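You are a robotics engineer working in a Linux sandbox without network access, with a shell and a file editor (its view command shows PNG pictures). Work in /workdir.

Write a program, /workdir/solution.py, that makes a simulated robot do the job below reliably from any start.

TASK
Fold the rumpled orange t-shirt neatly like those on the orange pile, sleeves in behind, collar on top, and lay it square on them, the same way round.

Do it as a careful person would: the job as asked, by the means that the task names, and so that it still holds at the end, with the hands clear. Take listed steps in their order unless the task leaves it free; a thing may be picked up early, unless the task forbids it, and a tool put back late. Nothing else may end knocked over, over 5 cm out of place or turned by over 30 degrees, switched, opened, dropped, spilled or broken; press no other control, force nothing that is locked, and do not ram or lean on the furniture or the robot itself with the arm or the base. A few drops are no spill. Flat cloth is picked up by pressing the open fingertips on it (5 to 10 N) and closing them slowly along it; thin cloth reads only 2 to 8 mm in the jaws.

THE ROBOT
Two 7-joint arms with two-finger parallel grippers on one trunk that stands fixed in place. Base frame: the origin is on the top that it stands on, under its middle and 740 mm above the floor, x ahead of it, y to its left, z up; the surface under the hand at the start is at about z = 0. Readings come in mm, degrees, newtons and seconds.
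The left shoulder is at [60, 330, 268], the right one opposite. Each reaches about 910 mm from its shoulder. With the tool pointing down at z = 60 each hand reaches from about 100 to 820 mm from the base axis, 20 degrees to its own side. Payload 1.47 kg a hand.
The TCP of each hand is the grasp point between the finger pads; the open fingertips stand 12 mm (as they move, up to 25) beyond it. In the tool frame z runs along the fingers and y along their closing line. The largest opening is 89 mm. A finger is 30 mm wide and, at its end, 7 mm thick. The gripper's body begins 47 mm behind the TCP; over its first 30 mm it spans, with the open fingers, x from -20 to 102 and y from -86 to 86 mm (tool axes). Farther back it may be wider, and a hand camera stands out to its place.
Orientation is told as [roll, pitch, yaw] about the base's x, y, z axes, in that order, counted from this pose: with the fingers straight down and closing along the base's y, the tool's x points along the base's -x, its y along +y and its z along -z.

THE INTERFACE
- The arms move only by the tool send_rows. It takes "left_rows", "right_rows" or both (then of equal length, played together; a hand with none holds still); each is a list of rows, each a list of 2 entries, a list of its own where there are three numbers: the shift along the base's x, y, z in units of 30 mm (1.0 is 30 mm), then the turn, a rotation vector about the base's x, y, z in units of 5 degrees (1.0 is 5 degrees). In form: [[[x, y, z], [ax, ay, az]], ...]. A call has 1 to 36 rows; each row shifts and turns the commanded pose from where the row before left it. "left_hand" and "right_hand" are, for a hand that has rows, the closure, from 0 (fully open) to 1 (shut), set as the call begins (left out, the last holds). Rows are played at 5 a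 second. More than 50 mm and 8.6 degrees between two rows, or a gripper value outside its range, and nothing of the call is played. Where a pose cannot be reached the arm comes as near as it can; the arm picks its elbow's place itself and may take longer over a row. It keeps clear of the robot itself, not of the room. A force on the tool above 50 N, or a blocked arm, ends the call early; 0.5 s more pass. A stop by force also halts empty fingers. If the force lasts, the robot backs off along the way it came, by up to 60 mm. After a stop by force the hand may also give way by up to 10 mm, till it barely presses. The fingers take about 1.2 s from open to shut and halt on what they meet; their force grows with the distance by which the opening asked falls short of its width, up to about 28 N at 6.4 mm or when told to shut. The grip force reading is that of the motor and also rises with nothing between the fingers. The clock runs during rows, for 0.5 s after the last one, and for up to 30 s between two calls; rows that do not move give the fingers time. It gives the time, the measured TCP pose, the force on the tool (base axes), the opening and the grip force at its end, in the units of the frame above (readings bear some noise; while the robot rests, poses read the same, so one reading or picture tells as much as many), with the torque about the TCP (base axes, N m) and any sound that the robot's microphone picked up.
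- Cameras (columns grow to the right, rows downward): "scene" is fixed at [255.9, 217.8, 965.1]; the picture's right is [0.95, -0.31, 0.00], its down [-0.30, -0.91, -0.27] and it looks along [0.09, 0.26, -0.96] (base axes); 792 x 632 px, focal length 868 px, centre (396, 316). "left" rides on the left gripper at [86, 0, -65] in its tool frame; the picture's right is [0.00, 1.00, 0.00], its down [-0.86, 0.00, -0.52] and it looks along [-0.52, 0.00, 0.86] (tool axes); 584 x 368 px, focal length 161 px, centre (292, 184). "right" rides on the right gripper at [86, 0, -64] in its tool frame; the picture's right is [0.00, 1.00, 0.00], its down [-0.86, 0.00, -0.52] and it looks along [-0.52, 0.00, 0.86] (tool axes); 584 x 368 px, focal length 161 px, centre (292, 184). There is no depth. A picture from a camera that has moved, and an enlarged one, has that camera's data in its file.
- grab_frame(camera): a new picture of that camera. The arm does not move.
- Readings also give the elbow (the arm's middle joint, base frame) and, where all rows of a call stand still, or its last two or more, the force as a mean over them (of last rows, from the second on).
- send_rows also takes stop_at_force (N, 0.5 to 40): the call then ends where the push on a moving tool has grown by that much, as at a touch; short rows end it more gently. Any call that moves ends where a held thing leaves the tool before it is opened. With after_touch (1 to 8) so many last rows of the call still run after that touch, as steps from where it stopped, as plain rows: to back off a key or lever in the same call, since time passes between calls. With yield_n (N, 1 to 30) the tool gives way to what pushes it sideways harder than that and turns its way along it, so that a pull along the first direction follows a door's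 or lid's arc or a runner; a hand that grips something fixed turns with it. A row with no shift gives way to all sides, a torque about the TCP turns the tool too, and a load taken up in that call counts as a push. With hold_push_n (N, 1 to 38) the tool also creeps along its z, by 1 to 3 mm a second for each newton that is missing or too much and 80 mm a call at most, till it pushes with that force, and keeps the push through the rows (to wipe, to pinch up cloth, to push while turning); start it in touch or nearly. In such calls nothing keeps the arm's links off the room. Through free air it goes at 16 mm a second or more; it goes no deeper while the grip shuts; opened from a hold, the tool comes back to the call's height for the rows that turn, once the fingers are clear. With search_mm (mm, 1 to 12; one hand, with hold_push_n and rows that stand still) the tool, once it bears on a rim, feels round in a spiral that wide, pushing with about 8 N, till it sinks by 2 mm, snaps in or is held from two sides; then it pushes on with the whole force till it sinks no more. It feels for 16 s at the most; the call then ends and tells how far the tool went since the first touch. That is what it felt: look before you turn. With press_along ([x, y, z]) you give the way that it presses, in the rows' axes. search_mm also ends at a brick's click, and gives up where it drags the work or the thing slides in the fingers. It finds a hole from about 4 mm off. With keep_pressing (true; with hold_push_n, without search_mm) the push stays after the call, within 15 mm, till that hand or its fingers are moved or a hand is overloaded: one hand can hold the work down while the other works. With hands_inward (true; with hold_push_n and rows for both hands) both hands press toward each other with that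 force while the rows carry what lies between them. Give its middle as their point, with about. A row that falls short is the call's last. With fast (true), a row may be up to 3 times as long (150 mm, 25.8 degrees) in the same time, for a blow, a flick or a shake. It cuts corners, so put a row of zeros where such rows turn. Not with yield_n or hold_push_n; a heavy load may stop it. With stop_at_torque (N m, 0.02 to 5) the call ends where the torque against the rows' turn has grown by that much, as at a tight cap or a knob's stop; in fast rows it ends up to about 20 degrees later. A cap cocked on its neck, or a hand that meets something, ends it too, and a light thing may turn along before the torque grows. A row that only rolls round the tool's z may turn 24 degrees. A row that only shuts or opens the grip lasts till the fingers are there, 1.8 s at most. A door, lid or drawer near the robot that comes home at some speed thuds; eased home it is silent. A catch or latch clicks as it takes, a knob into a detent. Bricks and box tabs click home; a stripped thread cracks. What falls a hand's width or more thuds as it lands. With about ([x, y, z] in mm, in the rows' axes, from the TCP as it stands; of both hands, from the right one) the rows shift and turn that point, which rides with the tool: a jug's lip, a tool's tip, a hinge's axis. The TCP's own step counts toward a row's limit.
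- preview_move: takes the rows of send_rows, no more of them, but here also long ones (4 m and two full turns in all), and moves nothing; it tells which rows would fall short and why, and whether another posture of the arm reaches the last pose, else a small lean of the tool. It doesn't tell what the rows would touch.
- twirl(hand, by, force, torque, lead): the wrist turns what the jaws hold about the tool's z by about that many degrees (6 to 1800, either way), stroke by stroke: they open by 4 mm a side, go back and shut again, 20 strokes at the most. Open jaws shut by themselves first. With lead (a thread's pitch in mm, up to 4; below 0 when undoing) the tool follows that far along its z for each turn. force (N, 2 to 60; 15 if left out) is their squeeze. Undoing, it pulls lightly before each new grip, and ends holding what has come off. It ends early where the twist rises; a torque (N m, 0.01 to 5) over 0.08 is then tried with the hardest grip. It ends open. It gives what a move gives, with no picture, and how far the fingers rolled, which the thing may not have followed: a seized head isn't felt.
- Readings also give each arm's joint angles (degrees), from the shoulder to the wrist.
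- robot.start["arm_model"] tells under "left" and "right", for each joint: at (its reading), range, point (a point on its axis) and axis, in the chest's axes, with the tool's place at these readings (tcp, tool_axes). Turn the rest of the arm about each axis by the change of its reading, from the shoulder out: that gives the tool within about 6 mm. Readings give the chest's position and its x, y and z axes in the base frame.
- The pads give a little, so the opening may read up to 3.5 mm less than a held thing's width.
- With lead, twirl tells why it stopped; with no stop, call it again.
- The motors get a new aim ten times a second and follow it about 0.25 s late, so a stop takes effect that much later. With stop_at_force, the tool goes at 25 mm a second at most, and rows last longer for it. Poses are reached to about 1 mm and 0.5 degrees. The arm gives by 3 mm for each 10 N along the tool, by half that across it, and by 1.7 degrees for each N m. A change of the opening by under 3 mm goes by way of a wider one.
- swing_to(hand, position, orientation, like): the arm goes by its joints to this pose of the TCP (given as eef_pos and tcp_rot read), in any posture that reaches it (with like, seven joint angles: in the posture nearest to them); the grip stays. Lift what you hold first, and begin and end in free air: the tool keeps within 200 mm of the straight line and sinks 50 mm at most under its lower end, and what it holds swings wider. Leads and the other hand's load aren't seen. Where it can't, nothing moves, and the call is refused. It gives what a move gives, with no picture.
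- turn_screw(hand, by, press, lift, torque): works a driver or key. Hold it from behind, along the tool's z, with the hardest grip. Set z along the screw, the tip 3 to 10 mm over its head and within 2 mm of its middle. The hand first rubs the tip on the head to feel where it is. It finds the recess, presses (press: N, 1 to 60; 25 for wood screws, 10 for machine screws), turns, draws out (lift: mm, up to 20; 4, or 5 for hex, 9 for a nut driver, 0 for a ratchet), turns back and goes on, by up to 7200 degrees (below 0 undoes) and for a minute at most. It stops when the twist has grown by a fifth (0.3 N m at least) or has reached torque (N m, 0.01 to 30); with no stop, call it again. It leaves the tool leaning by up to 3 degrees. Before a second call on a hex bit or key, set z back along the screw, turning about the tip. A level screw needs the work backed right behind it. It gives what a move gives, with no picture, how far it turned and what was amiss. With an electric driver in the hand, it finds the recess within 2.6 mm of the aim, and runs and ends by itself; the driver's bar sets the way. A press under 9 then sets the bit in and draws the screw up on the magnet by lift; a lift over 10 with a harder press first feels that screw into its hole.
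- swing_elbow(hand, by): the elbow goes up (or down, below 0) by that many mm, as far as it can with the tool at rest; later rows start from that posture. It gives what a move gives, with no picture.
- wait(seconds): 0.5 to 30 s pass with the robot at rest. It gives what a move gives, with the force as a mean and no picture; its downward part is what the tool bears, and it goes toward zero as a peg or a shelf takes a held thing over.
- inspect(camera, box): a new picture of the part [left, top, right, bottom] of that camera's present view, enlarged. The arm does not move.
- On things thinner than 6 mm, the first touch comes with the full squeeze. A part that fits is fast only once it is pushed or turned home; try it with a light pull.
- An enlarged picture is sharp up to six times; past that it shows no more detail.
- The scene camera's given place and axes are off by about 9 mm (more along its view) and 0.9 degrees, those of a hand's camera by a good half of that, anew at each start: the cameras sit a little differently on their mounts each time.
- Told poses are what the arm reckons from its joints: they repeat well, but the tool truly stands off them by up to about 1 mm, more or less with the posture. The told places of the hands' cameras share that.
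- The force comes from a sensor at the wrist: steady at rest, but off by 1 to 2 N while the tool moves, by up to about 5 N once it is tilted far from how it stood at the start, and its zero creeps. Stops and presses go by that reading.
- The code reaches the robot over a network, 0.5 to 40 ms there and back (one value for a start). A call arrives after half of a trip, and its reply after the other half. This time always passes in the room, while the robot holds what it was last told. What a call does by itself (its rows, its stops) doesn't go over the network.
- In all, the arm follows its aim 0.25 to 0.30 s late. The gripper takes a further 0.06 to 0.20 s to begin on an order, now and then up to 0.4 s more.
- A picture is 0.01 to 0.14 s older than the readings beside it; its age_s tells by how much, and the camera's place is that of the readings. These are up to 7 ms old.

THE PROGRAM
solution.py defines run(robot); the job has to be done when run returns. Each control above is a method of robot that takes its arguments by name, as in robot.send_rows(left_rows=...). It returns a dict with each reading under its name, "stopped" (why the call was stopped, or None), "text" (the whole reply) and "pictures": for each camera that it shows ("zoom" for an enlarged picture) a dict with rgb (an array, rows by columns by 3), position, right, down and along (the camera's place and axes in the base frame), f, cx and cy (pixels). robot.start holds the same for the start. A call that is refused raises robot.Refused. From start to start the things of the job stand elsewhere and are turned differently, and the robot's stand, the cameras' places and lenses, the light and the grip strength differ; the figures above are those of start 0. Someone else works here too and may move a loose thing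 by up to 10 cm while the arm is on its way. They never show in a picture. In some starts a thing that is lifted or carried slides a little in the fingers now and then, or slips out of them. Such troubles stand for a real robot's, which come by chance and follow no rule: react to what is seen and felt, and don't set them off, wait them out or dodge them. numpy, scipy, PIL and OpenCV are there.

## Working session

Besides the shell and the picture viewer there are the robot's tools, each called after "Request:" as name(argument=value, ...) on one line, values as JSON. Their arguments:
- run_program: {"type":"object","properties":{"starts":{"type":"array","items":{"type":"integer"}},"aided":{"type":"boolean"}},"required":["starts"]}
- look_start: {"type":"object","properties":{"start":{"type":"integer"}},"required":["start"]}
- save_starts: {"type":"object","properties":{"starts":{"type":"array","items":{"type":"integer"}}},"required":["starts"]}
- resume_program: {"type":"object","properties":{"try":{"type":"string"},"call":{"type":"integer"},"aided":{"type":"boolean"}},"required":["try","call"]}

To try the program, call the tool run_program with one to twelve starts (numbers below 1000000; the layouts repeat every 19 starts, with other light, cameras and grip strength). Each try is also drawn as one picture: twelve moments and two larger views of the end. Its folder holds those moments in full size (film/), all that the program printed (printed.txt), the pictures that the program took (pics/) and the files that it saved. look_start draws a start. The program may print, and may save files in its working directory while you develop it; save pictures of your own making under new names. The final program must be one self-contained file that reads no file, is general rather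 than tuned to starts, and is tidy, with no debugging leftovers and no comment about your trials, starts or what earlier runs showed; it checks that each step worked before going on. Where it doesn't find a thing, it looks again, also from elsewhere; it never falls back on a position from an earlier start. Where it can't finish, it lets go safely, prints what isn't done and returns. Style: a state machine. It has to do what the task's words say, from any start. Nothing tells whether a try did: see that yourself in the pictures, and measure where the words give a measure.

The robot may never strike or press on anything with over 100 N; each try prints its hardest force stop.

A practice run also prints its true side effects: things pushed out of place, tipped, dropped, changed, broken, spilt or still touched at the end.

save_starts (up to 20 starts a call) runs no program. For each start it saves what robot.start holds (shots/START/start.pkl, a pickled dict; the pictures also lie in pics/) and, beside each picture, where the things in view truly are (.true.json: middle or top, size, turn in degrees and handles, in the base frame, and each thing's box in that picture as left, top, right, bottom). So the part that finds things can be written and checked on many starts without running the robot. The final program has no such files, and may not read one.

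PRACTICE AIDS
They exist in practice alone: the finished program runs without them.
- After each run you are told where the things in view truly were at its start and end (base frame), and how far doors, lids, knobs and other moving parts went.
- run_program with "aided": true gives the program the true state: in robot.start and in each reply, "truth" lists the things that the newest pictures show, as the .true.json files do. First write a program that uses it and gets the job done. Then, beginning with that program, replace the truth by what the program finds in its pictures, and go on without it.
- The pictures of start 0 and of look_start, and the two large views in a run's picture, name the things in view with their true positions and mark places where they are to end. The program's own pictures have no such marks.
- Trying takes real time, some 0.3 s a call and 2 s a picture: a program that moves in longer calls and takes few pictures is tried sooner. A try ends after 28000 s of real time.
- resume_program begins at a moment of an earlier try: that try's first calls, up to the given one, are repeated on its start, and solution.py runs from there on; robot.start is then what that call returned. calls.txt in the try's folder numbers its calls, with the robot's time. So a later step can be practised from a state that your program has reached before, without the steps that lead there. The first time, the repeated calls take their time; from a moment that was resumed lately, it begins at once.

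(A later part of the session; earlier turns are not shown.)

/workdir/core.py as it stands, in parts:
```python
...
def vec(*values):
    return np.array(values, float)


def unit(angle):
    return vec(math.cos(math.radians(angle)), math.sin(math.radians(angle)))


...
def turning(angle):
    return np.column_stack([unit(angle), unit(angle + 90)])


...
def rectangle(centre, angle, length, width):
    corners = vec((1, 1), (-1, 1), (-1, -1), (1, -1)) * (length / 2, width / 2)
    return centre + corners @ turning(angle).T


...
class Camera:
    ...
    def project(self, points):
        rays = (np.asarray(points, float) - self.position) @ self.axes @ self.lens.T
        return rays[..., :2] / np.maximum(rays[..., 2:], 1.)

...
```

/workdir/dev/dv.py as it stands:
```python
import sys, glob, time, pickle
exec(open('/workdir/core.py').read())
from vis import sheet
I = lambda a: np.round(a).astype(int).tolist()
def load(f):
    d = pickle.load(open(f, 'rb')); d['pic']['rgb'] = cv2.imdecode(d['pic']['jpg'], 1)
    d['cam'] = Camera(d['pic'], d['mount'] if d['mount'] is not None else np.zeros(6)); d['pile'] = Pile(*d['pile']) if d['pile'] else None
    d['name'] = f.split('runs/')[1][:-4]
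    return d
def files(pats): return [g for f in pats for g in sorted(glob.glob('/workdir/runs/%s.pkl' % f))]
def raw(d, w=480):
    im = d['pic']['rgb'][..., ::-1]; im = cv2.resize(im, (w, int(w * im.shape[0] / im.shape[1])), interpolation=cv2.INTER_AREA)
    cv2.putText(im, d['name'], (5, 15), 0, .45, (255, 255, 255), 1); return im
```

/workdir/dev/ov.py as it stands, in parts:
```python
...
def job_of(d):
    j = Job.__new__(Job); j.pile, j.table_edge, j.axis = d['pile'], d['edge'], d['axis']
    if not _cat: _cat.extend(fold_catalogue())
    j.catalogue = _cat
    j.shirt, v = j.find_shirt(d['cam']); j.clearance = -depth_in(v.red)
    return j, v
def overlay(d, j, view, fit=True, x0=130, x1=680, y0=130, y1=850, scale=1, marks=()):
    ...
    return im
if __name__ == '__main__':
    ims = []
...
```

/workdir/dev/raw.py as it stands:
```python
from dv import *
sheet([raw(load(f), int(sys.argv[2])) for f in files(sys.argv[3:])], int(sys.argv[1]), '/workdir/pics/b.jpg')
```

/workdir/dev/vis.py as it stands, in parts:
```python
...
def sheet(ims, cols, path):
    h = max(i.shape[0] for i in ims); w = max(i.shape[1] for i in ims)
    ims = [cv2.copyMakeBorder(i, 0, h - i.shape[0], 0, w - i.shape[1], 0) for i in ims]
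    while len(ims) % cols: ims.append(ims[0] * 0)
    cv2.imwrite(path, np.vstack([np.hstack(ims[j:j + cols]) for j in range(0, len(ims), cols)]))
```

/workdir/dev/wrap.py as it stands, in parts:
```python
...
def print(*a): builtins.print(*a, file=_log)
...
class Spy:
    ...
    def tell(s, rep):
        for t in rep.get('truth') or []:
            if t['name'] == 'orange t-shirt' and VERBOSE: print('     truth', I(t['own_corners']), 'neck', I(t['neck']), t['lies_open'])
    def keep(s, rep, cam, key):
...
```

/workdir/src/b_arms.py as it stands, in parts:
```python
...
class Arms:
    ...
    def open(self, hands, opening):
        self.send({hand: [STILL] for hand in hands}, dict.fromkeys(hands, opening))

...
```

```bash
cd /workdir; cat > dev/sum.py <<'E'
import sys, glob, re
for run in sys.argv[1:]:
  for d in sorted(glob.glob('/workdir/runs/%s_start*' % run), key=lambda s: int(s.split('start')[1])):
    out = []; last = ''
    for l in open(d + '/log.txt'):
        l = l.rstrip()
        m = re.match(r'== (\w+) \(after call (\d+)', l)
        if m:
            if m[1] not in ('assess', 'survey'): out.append('%s@%s' % ({'shake_out': 'shk', 'spread': 'spr', 'turn_over': 'TO', 'fold_far_side': 'F1', 'fold_near_side': 'F2', 'lay_on_pile': 'T3', 'recover': 'rec'}.get(m[1], m[1]), m[2]))
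        elif re.match(r'#\d+ \d+r', l): last = ' '.join(l.split()[:3])
        elif l.startswith('#') or l.startswith('   pile') or l.startswith('   grip'): pass
        elif l.startswith('   area'):
            w = l.split(); out.append('(%dk i%s %s)' % (int(w[1]) / 1000, w[3], w[5][1:4]))
        else: out.append('\n      [' + l.strip()[:170] + ']')
    print(d.split('/')[-1], last, ' '.join(out))
E
python3 dev/sum.py 026
```

```text
026_start0 #116 1560r 256.2s (29k i204 .00) shk@29 shk@40 spr@47 (105k i1306 .94) TO@58 (139k i2586 .94) TO@71 (151k i0 .97) TO@82 (152k i2110 .97) F1@93 F2@101 
      [strip angle 98.6 wav 1.7 collar 92.6 miss 3.0 len 483 widths [313, 344, 284, 285, 282, 282]] 
      [! stopped in row 3 (left hand): the arm was blocked (arm near the other arm); the commanded pose is now the measured one] 
      [fold_near_side: the right hand fell short: stopped in row 3 (left hand): the arm was blocked (arm near the other arm); the commanded pose is now the measured one] rec@108 (139k i0 .97) 
      [Not done: the shirt does not lie neatly folded on the pile (too many steps went wrong).]
026_start1 #130 1804r 307.8s (30k i245 .00) shk@29 shk@40 spr@47 (113k i1406 .94) TO@58 (135k i1511 .97) TO@70 (154k i0 .96) TO@81 (158k i2517 .97) F1@92 F2@100 
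      [strip angle 96.3 wav 2.0 collar 95.4 miss 3.3 len 501 widths [298, 343, 293, 283, 290, 291]] T3@111 
      [strip angle 96.6 wav 2.5 collar 101.2 miss 3.4 len 492 widths [193, 189, 187, 187, 189, 189]] check@128 
      [The shirt lies folded on the pile.]
026_start2 #118 1698r 261.6s (30k i227 .00) shk@29 shk@40 spr@47 (103k i1227 .94) TO@58 (143k i2872 .91) TO@72 
      [turn_over: the cloth slipped from the right hand] rec@78 (45k i28 .00) shk@83 spr@92 (120k i3056 .93) TO@103 (159k i2921 .96) 
      [Not done: the shirt does not lie neatly folded on the pile (too many steps went wrong).]
026_start3 #125 1715r 271.7s (28k i235 .00) shk@29 shk@40 spr@47 (97k i324 .93) TO@58 (136k i2279 .94) TO@70 
      [! stopped in row 5 (left hand): the held thing left the tool; the commanded pose is now the measured one] 
      [turn_over: the cloth slipped from the left hand] rec@76 (62k i245 .00) shk@83 spr@98 (101k i2257 .92) TO@111 (130k i0 .89) 
      [Not done: the shirt does not lie neatly folded on the pile (too many steps went wrong).]
026_start4 #135 2035r 324.1s (30k i181 .00) shk@31 shk@42 shk@53 spr@60 (95k i517 .91) TO@75 (134k i0 .93) TO@86 
      [! stopped in row 11 (right hand): the held thing left the tool; the commanded pose is now the measured one] 
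      [turn_over: the cloth slipped from the right hand] rec@92 (57k i0 .00) shk@97 spr@106 (90k i0 .92) shk@117 
      [Not done: the shirt does not lie neatly folded on the pile (too many steps went wrong).]
026_start5 #131 1884r 297.2s (30k i331 .00) shk@31 shk@42 spr@49 (99k i272 .92) TO@60 (133k i1667 .91) TO@73 (127k i0 .95) TO@84 (155k i3119 .95) F1@95 F2@103 
      [strip angle 103.9 wav 1.4 collar 101.0 miss 1.5 len 490 widths [310, 341, 288, 284, 283, 281]] T3@112 
      [strip angle 105.0 wav 1.8 collar 108.4 miss 2.0 len 489 widths [208, 206, 207, 206, 209, 211]] check@129 
      [The shirt lies folded on the pile.]
026_start6 #112 1512r 246.8s (31k i200 .00) shk@33 shk@44 spr@51 (108k i220 .94) TO@62 (167k i2019 .97) F1@74 F2@82 
      [strip angle 93.7 wav 1.2 collar 106.8 miss 2.1 len 502 widths [314, 352, 297, 286, 287, 292]] T3@91 
      [strip angle 94.5 wav 2.4 collar 108.6 miss 2.2 len 494 widths [211, 208, 212, 205, 198, 201]] check@109 
      [The shirt lies folded on the pile.]
026_start7 #123 1596r 264.0s (31k i211 .00) shk@33 shk@44 spr@51 (83k i544 .92) shk@62 spr@69 (121k i1467 .96) TO@84 (154k i0 .96) TO@96 (163k i2791 .97) F1@107 F2@115 
      [strip angle 97.1 wav 3.5 collar 118.9 miss 1.7 len 498 widths [316, 350, 302, 297, 296, 293]] 
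      [fold_near_side: the collar is not in the middle] rec@118 
      [Not done: the shirt does not lie neatly folded on the pile (too many steps went wrong).]
026_start8 #117 1657r 259.6s (30k i257 .00) shk@29 shk@40 spr@47 (115k i2999 .93) TO@58 (137k i1317 .97) TO@70 (144k i0 .94) TO@81 (150k i2878 .96) F1@92 F2@100 
      [strip angle 96.3 wav 2.1 collar 90.8 miss 2.9 len 491 widths [301, 339, 285, 287, 287, 286]] T3@109 
      [strip angle 96.0 wav 3.2 collar 99.1 miss 3.1 len 483 widths [204, 199, 196, 192, 189, 178]] 
      [lay_on_pile: the strip is 178 to 204 mm wide] rec@112 
      [Not done: the shirt does not lie neatly folded on the pile (too many steps went wrong).]
026_start9 #120 1875r 278.7s (29k i238 .00) shk@29 shk@40 spr@47 (121k i2633 .93) TO@58 (134k i897 .95) shk@70 spr@77 (64k i0 .00) shk@88 spr@95 (99k i243 .95) TO@106 (96k i0 .94) 
      [Not done: the shirt does not lie neatly folded on the pile (too many steps went wrong).]
026_start10 #113 1552r 243.5s (30k i209 .00) shk@29 shk@40 spr@47 (96k i594 .92) TO@58 (140k i2112 .93) TO@72 (150k i2845 .97) F1@83 F2@91 
      [strip angle 99.8 wav 2.2 collar 112.7 miss 2.1 len 493 widths [305, 319, 292, 292, 291, 287]] 
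      [fold_near_side: the near sleeve is not spread] rec@94 (140k i0 .95) TO@99 (154k i2355 .97) 
      [Not done: the shirt does not lie neatly folded on the pile (too many steps went wrong).]
026_start12 #116 1553r 252.3s (30k i156 .00) shk@31 shk@44 spr@51 (104k i614 .93) TO@64 (148k i2145 .94) TO@80 (149k i0 .96) TO@91 (154k i2182 .97) F1@102 
      [fold_far_side: the right hand caught no cloth] rec@105 (153k i2263 .97) F1@110 
      [fold_far_side: the right hand caught no cloth] 
      [Not done: the shirt does not lie neatly folded on the pile (too many steps went wrong).]
```

```bash
cd /workdir/dev; python3 raw.py 3 640 '026_start*/*check_right'; cp ../pics/b.jpg ../pics/a.jpg; python3 ov.py 4 .68 '026_start[0125]/*[se]_left' '026_start[15]/*pile_left' 2>&1 | tail -3
```

```text
(no output)
```

View /workdir/pics/a.jpg

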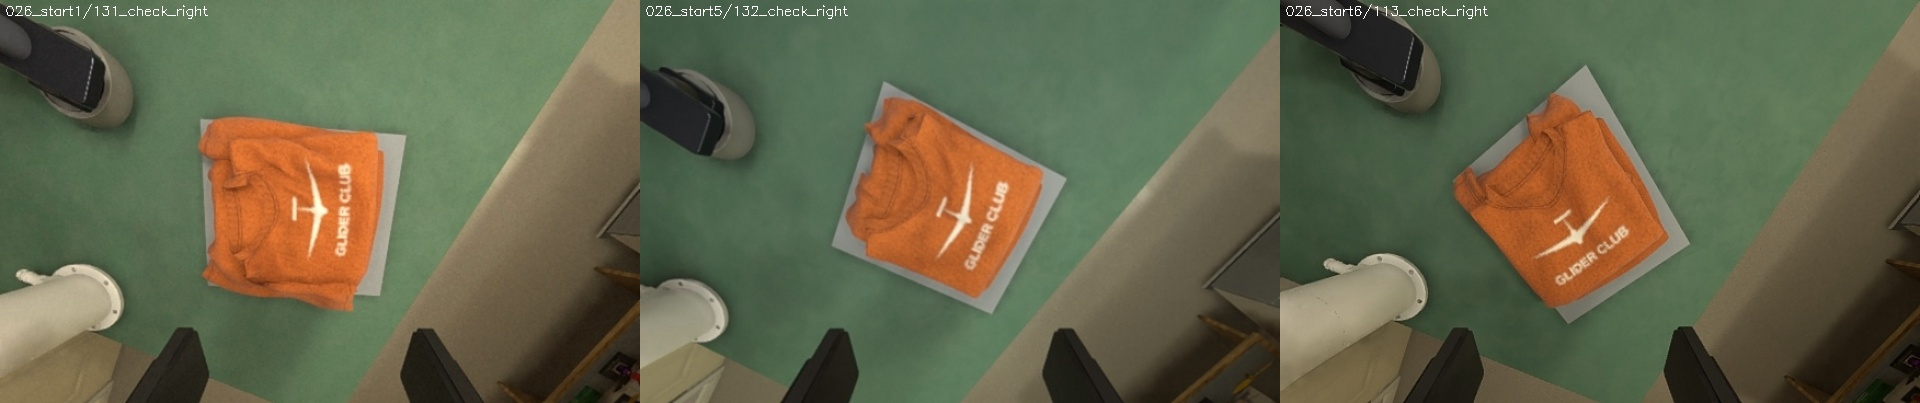

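View /workdir/pics/b.jpg

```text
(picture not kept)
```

```bash
cd /workdir/dev; cat > fin.py <<'E'
from dv import *
def pile_ortho(d, T, z, half=200, res=.6):
    ang = T['yaw'] - 90; c = vec(*T['centre'][:2])
    g = np.arange(-half, half, res); S, U = np.meshgrid(g, g, indexing='ij')
    P = c + S[..., None] * unit(ang) + U[..., None] * unit(ang + 90)
    uv = d['cam'].project(np.dstack([P, np.full(S.shape, z)])).astype('f4')
    im = cv2.remap(d['pic']['rgb'], uv[..., 0], uv[..., 1], cv2.INTER_CUBIC)[..., ::-1].copy()
    Q = lambda s, u: (int((u + half) / res), int((s + half) / res))
    cv2.rectangle(im, Q(-122, -107.5), Q(122, 107.5), (255, 255, 0), 1)
    loc = lambda p: ((vec(*p[:2]) - c) @ turning(ang))
    out = ''
    for t in d['truth'] or []:
        if t['name'] == 'orange t-shirt':
            for n, p in zip(('H', 'H', 'S', 'S', 'N'), t['own_corners'] + [t['neck']]):
                cv2.circle(im, Q(*loc(p)), 3, (255, 255, 255), -1); cv2.putText(im, n, Q(*loc(p)), 0, .6, (255, 255, 255), 2); out += ' %s%s' % (n, I([*loc(p), p[2]]))
            out += ' box ' + str(I([loc(p) for p in t['corners']])) + ' top %d' % t['top_z']
    cv2.putText(im, d['name'], (5, 15), 0, .5, (255, 255, 255), 1)
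    return im, out
def top_truth(f):
    for g in sorted(glob.glob(f.rsplit('/', 1)[0] + '/*.pkl'))[::-1] + sorted(glob.glob('/workdir/runs/02[56]_start%d/*survey_right.pkl' % (int(f.split('_start')[1].split('/')[0]) % 19))):
        tr = [t for t in pickle.load(open(g, 'rb'))['truth'] or [] if t['name'].startswith('folded') and t['centre'][2] > 30]
        if tr: return tr[0]
if __name__ == '__main__':
    ims = []
    for f in files(sys.argv[3:]):
        d = load(f); T = top_truth(f); p = d['pile']
        if T is None: T = {'yaw': p.angle + 91.3, 'centre': p.centre + (0, 4.5)}
        im, out = pile_ortho(d, T, 62, 185, float(sys.argv[2])); ims.append(im)
        print(d['name'], 'pile est', I((p.centre - T['centre'][:2]) @ turning(T['yaw'] - 90)), round(p.angle - T['yaw'] + 90, 1), round(p.top), out)
    sheet(ims, int(sys.argv[1]), '/workdir/pics/b.jpg')
E
python3 fin.py 3 .6 '026_start[156]/*check_right' '026_start[156]/02[5-9]_survey_right'; sed -n '/== lay_on_pile/,$p' ../runs/026_start5/log.txt
```

```text
026_start1/131_check_right pile est [-1, -5] -2.2 49  H[-159, -90, 11] H[-145, 79, 33] S[10, -35, 59] S[79, -110, 75] N[-107, -11, 63] box [[90, -151], [86, 112], [-141, 121], [-169, -109]] top 88
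026_start5/132_check_right pile est [-1, -5] -1.5 48  H[-144, -17, 28] H[-146, 57, 37] S[7, 81, 59] S[-22, -54, 60] N[-98, -1, 61] box [[89, -95], [100, 97], [-142, 107], [-148, -76]] top 91
026_start6/113_check_right pile est [0, -6] -1.1 48  H[-155, -100, 24] H[-147, 18, 21] S[1, 85, 53] S[-4, -96, 60] N[-103, -27, 57] box [[89, 83], [-151, 72], [-150, -131], [90, -127]] top 82
026_start1/025_survey_right pile est [-2, -2] -2.2 40  H[286, 516, 2] H[271, 440, 1] S[152, 469, 1] S[340, 470, 3] N[163, 383, 2] box [[310, 375], [354, 515], [168, 511], [148, 383]] top 128
026_start5/027_survey_right pile est [0, -5] -2.5 40  H[129, 462, 2] H[133, 384, 1] S[10, 385, 1] S[192, 429, 3] N[40, 304, 2] box [[185, 330], [196, 476], [16, 430], [26, 301]] top 128
026_start6/029_survey_right pile est [-1, -11] -1.1 40  H[-208, 600, 2] H[-158, 540, 1] S[-255, 466, 1] S[-138, 613, 3] N[-182, 420, 2] box [[-83, 530], [-165, 653], [-278, 505], [-190, 409]] top 128
== lay_on_pile (after call 112)
#113 1693r 256.0s | L [440, 500, 590] F[0.1, -0.5, -0.2] w88.8 ex40 | R [385, 40, 346] F[0.1, -0.1, 0.0] w88.8 ex128 
#114 picture 114_lay_on_pile_right
#115 picture 115_lay_on_pile_left
   strip angle 105.0 wav 1.8 collar 108.4 miss 2.0 len 489 widths [208, 206, 207, 206, 209, 211]
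#116 1698r 260.3s | L [593, 287, 323] F[0.3, -0.2, 0.0] w88.8 ex167 | R [402, 183, 226] F[1.1, 1.0, -0.1] w88.8 ex197 
#117 1702r 262.6s | L [593, 287, 36] F[0.2, -0.2, -0.1] w44.1 ex244 | R [420, 243, 37] F[0.9, 1.0, 0.1] w44.1 ex250 
#118 1710r 264.1s | L [594, 286, 28] F[-0.8, -0.3, 5.2] w44.4 ex249 | R [421, 244, 36] F[-1.3, -0.9, 5.5] w44.7 ex250 hold_push_n
#119 1742r 268.1s | L [595, 287, 30] F[-0.4, 1.0, 5.9] w4.8 ex248 | R [423, 244, 31] F[-0.2, -0.5, 6.5] w2.1 ex251 hold_push_n
#120 1771r 272.4s | L [484, 249, 540] F[-0.1, -0.6, -1.1] w3.9 ex106 | R [379, 96, 540] F[0.9, 1.5, -0.5] w2.1 ex115 
#121 1788r 275.4s | L [220, 148, 540] F[0.0, -0.3, -0.7] w3.9 ex-57 | R [249, -26, 544] F[0.4, 0.5, -0.1] w2.1 ex-14 
#122 picture 122_lay_on_pile_left
#123 1795r 276.6s swing left [-57, 319, 541] [-41, 352, 547] 
#124 1829r 281.7s | L [546, 203, 271] F[-0.1, -0.3, -0.5] w3.9 ex134 | R [575, 28, 273] F[0.0, 0.8, -0.8] w2.1 ex239 
#125 1858r 285.6s | L [273, 158, 99] F[1.1, -0.3, 0.1] w3.9 ex-28 | R [302, -18, 101] F[0.4, 0.7, 0.1] w2.4 ex52 
#126 1866r 286.8s | L [273, 158, 99] F[-0.1, 0.0, 0.0] w21.9 ex-29 | R [302, -18, 101] F[0.3, 0.5, 0.1] w21.9 ex52 
#127 1877r 288.6s | L [229, 157, 156] F[0.4, -0.2, 0.0] w21.9 ex-62 | R [259, -24, 156] F[0.5, 0.1, -0.4] w22.5 ex-39 
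#128 1878r 289.6s swing left [-63, 370, 536] [-42, 387, 542] 
#129 1879r 290.6s | L [227, 156, 191] F[0.4, -0.6, -0.3] w21.9 ex-42 | R [257, -26, 191] F[0.0, 0.3, -0.2] w22.5 ex-59 
== check (after call 129)
#130 1883r 295.1s | L [401, 330, 353] F[0.6, 0.1, -0.4] w21.9 ex-7 
#131 1884r 297.2s | L [439, 500, 590] F[0.4, -0.2, -0.6] w88.5 ex30 | R [385, 39, 344] F[-0.1, 0.1, -0.2] w88.5 ex100 
#132 picture 132_check_right
The shirt lies folded on the pile.
```

View /workdir/pics/b.jpg

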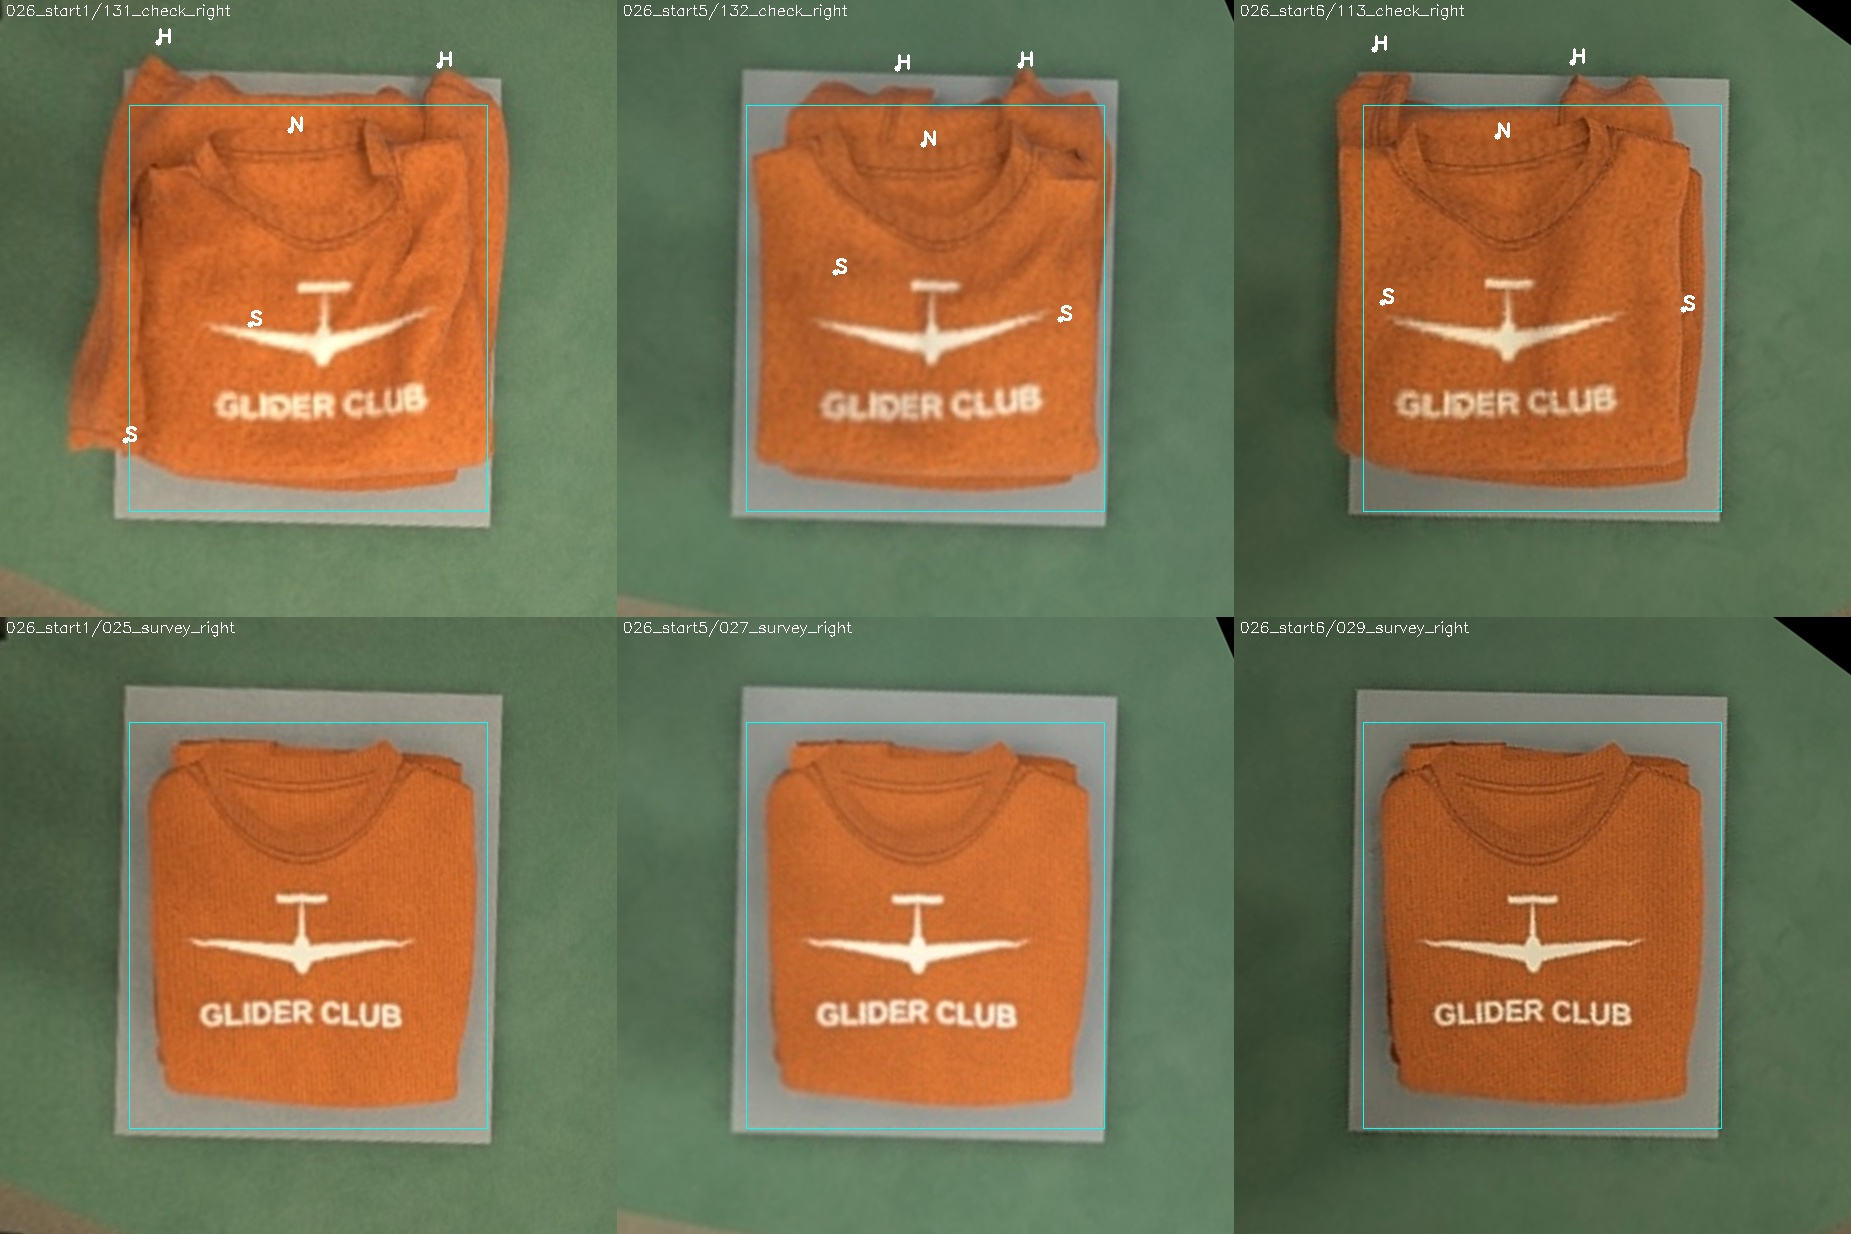

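```bash
cd /workdir/dev; python3 raw.py 3 640 '026_start1/121*' '026_start5/122*' '026_start6/10*pile_left' ; cp ../pics/b.jpg ../pics/a.jpg; ls ../runs/026_start1/film ../runs/026_start1/pics | head -50; python3 - <<'E'
from ov import *
ims=[]
for f in files(['026_start1/114*','026_start5/115*','026_start6/094*','026_start8/112*']):
    d = load(f); j, v = job_of(d); ims.append(overlay(d, j, v, x0=300, x1=620, y0=170, y1=740, scale=1.6))
sheet(ims,2,'/workdir/pics/b.jpg')
E
```

```text
../runs/026_start1/film:
00_0s.png
01_21s.png
02_42s.png
03_63s.png
04_80s.png
05_99s.png
06_131s.png
07_162s.png
08_194s.png
09_231s.png
10_276s.png
11_308s.png

../runs/026_start1/pics:
000_left.json
000_left.png
000_right.json
000_right.png
000_scene.json
000_scene.png
004_right.json
004_right.png
006_zoom.json
006_zoom.png
008_zoom.json
008_zoom.png
011_zoom.json
011_zoom.png
013_zoom.json
013_zoom.png
015_zoom.json
015_zoom.png
019_zoom.json
019_zoom.png
021_zoom.json
021_zoom.png
024_zoom.json
024_zoom.png
026_zoom.json
026_zoom.png
030_zoom.json
030_zoom.png
031_left.json
031_left.png
033_zoom.json
033_zoom.png
034_zoom.json
034_zoom.png
045_zoom.json
```

View /workdir/pics/a.jpg

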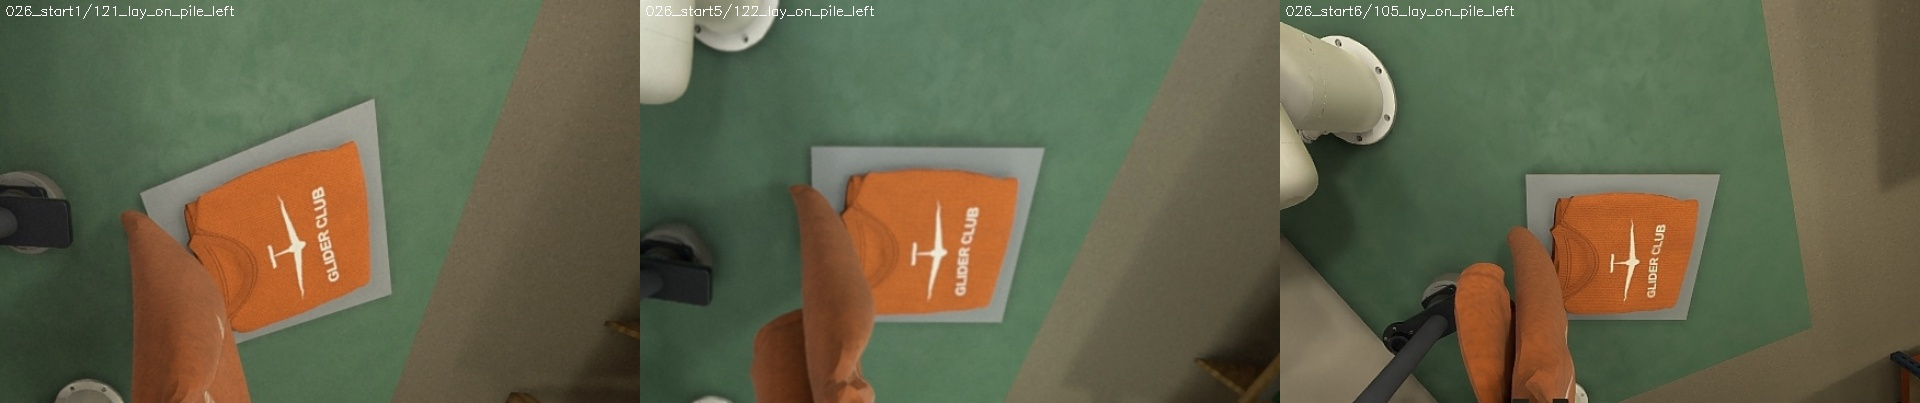

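View /workdir/pics/b.jpg

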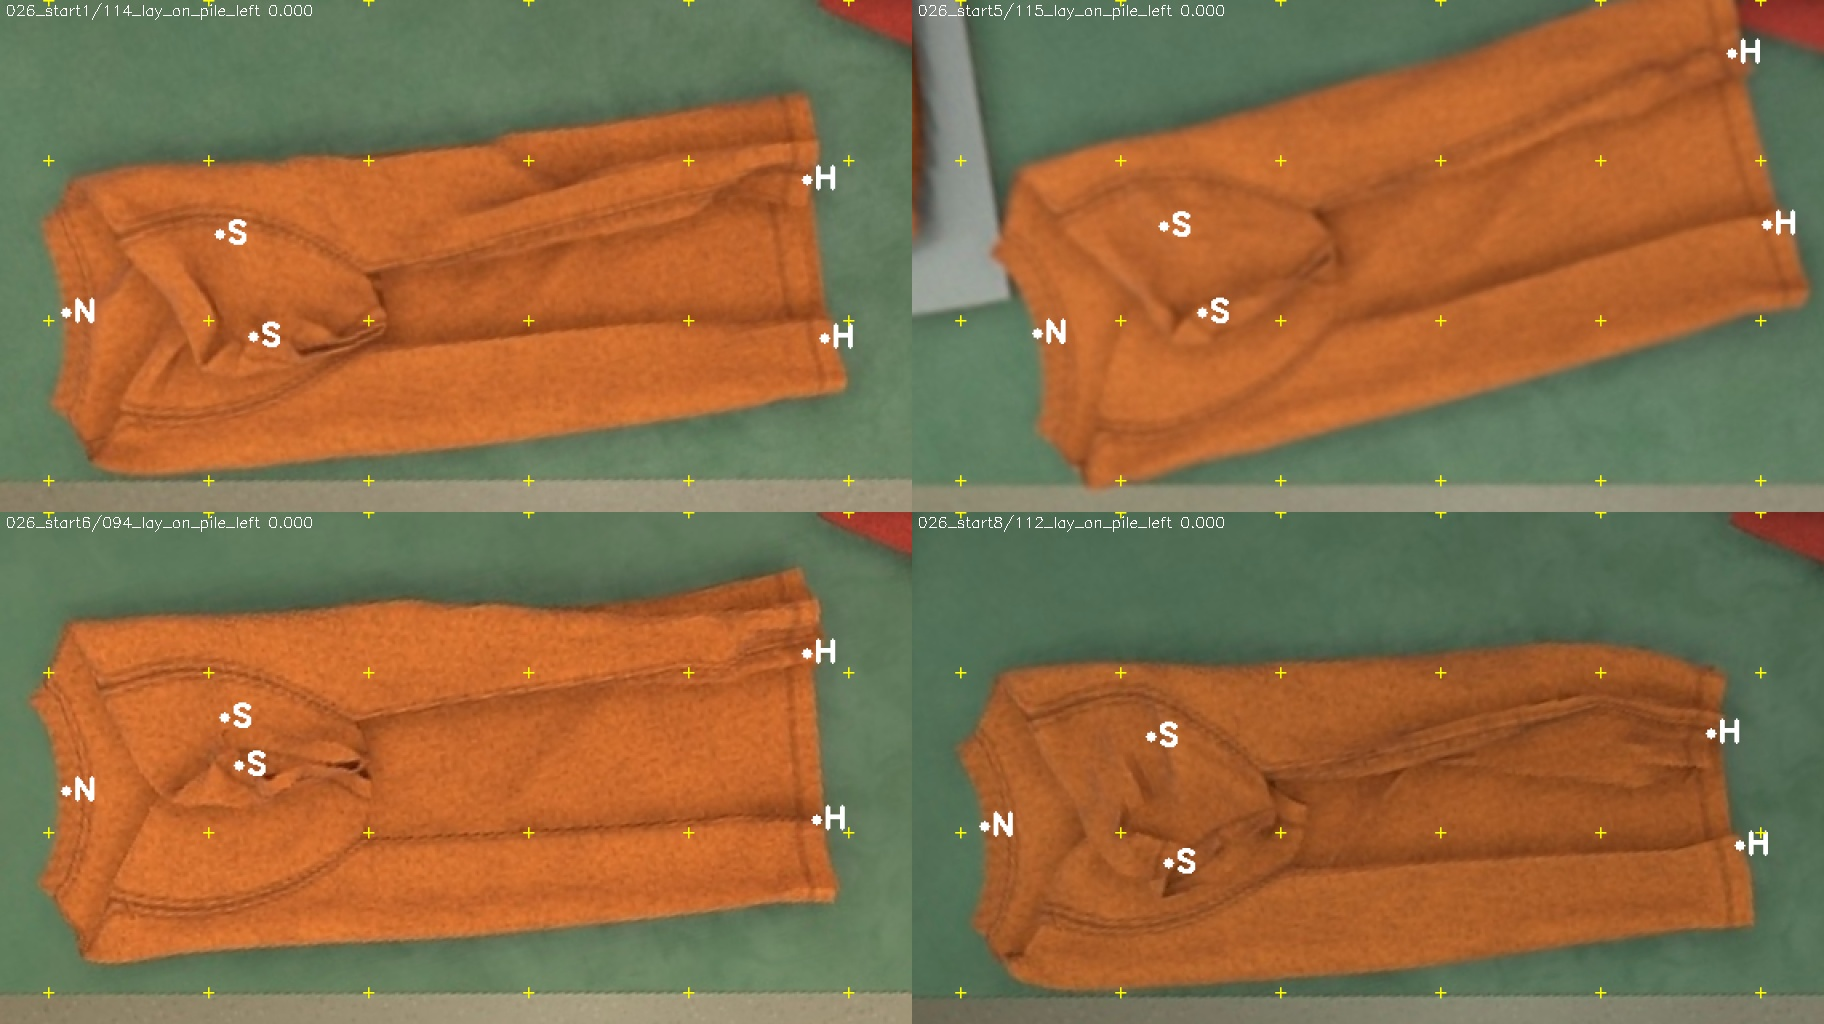

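```bash
cd /workdir/runs; p(){ echo "######## $1"; sed -n "/(after call $2)/,/(after call $3)/p" 026_start$1/log.txt | grep -v picture | cut -c1-190; }; p 0 101 108; p 2 72 78; p 3 70 76; p 4 86 92; p 12 102 105; grep -A1 'turn_over\|far_side' 026_start6/log.txt; cd ../dev;  python3 ov.py 4 .66 '026_start3/070*' '026_start4/086*' '026_start6/0[67]*assess_left' '026_start7/1*[se]_left' '026_start9/0[57]*s_left' '026_start9/1*s_left' '026_start10/0[789]*[se]_left' '026_start12/10*s_left' '026_start8/092*'
```

```text
######## 0
== fold_near_side (after call 101)
#102 1499r 236.9s | L [439, 500, 589] F[-0.5, -0.1, 0.4] w88.3 ex41 | R [348, 12, 335] F[0.0, -0.1, 0.1] w88.3 ex121 
   strip angle 98.6 wav 1.7 collar 92.6 miss 3.0 len 483 widths [313, 344, 284, 285, 282, 282]
#105 1506r 241.0s | L [268, 630, 32] F[0.1, 0.0, 0.8] w35.9 ex106 | R [252, 294, 35] F[-0.2, 0.0, 0.2] w35.5 ex36 
#106 1517r 242.5s | L [268, 630, 26] F[-0.1, -1.0, 5.3] w36.5 ex110 | R [252, 298, 31] F[0.0, -1.1, 4.2] w35.5 ex35 hold_push_n
#107 1529r 244.1s | L [269, 631, 27] F[1.1, -1.0, 6.1] w3.2 ex110 | R [253, 298, 30] F[0.1, -1.1, 5.8] w2.9 ex36 hold_push_n
#108 1542r 245.6s | L [269, 630, 30] F[-0.1, 0.1, 0.4] w3.2 ex110 | R [254, 303, 38] F[0.0, 0.3, 0.7] w2.9 ex25 
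     ! stopped in row 3 (left hand): the arm was blocked (arm near the other arm); the commanded pose is now the measured one
fold_near_side: the right hand fell short: stopped in row 3 (left hand): the arm was blocked (arm near the other arm); the commanded pose is now the measured one
== recover (after call 108)
######## 2
== turn_over (after call 72)
   grip [[505, 279], [510, 647], [142, 53], [164, 468]] 89
#73 885r 153.3s | L [510, 647, 32] F[0.6, 0.4, 0.5] w38.0 ex232 | R [506, 281, 35] F[1.1, -0.2, 1.3] w37.5 ex293 
#74 898r 154.8s | L [511, 648, 27] F[-0.9, -0.8, 5.1] w38.4 ex235 | R [506, 283, 31] F[0.8, -0.8, 4.0] w37.5 ex292 hold_push_n
#75 954r 160.4s | L [511, 649, 28] F[-0.5, -0.4, 7.1] w6.4 ex233 | R [506, 285, 31] F[0.5, 0.0, 5.7] w6.9 ex292 hold_push_n
#76 995r 164.8s | L [226, 648, 429] F[0.4, -0.3, 0.0] w6.4 ex-1 | R [213, 272, 431] F[0.9, 0.7, 0.2] w6.9 ex133 
#77 1009r 166.0s | L [227, 655, 428] F[0.4, 0.0, -0.1] w6.4 ex3 | R [212, 264, 432] F[0.7, 0.3, 0.8] w0.0 ex130 stop_at_force
#78 1065r 171.4s | L [569, 625, 36] F[0.6, 0.4, 0.3] w6.4 ex258 | R [557, 245, 38] F[0.9, 0.2, 1.0] w0.0 ex294 
turn_over: the cloth slipped from the right hand
== recover (after call 78)
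######## 3
== turn_over (after call 70)
   grip [[512, 200], [571, 478], [142, 53], [164, 468]] 78
#71 1014r 159.1s | L [571, 478, 31] F[-0.1, 0.0, -0.2] w37.5 ex221 | R [513, 205, 34] F[0.5, -0.3, 0.6] w38.0 ex288 
#72 1028r 160.6s | L [572, 478, 26] F[-1.6, -0.6, 6.9] w38.4 ex223 | R [514, 206, 28] F[-0.6, -0.9, 6.6] w38.4 ex290 hold_push_n
#73 1084r 166.2s | L [572, 479, 27] F[-1.0, -0.5, 6.5] w4.4 ex222 | R [514, 206, 28] F[-0.2, 1.1, 6.0] w3.7 ex288 hold_push_n
#74 1118r 170.0s | L [198, 608, 428] F[0.6, -12.5, -0.5] w4.4 ex25 | R [210, 240, 430] F[-0.4, 12.8, -0.5] w3.7 ex141 
#75 1134r 171.5s | L [197, 628, 429] F[0.0, 0.3, -0.4] w0.0 ex29 | R [214, 221, 430] F[0.8, -0.1, -0.3] w3.7 ex134 stop_at_force
     ! stopped in row 5 (left hand): the held thing left the tool; the commanded pose is now the measured one
#76 1180r 176.9s | L [562, 632, 36] F[0.0, 0.0, -0.2] w0.0 ex224 | R [576, 232, 38] F[0.5, 0.0, -0.1] w3.7 ex311 
turn_over: the cloth slipped from the left hand
== recover (after call 76)
######## 4
== turn_over (after call 86)
   grip [[410, 245], [288, 626], [142, 53], [164, 468]] 108
#87 1327r 202.5s | L [287, 626, 32] F[-0.1, -0.1, 0.0] w38.3 ex113 | R [410, 246, 33] F[0.8, 0.8, 2.1] w38.3 ex245 
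#88 1343r 204.0s | L [289, 627, 26] F[0.1, -1.3, 6.0] w38.9 ex118 | R [410, 245, 33] F[0.2, 0.3, 5.8] w38.3 ex245 hold_push_n
#89 1407r 209.6s | L [289, 628, 27] F[-0.1, -1.1, 8.2] w5.7 ex118 | R [409, 245, 34] F[-2.5, -1.4, 5.4] w1.9 ex245 hold_push_n
#90 1438r 212.9s | L [225, 651, 429] F[-0.2, -0.3, -0.4] w4.9 ex9 | R [214, 276, 433] F[-0.2, -0.4, -0.5] w1.6 ex127 
#91 1459r 215.6s | L [226, 693, 428] F[-0.3, -0.1, -0.7] w4.1 ex36 | R [213, 235, 434] F[-0.1, -0.6, -0.2] w0.3 ex105 stop_at_force
     ! stopped in row 11 (right hand): the held thing left the tool; the commanded pose is now the measured one
#92 1519r 220.9s | L [572, 696, 36] F[-0.4, -0.2, 0.8] w3.5 ex268 | R [558, 248, 37] F[-0.2, -0.3, -0.4] w0.3 ex289 
turn_over: the cloth slipped from the right hand
== recover (after call 92)
######## 12
== fold_far_side (after call 102)
   grip [[341, 235], [267, 670], [100, 38], [100, 468]] 100
#103 1382r 222.9s | L [267, 671, 31] F[-0.4, -0.1, 0.9] w38.0 ex123 | R [340, 244, 35] F[-0.1, 0.1, 3.1] w37.5 ex262 
#104 1396r 224.5s | L [268, 671, 27] F[-0.9, -0.6, 6.1] w38.4 ex124 | R [340, 244, 35] F[-0.1, -0.7, 4.0] w38.0 ex262 hold_push_n
#105 1411r 226.0s | L [269, 672, 27] F[-0.7, -0.7, 7.4] w3.7 ex125 | R [340, 244, 35] F[-0.6, -1.3, 5.6] w0.0 ex261 hold_push_n
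fold_far_side: the right hand caught no cloth
== recover (after call 105)
== turn_over (after call 62)
   grip [[294, 427], [579, 200], [210, 94], [164, 468]] -39
--
== fold_far_side (after call 74)
   grip [[261, 196], [313, 609], [100, 38], [100, 468]] 83
```

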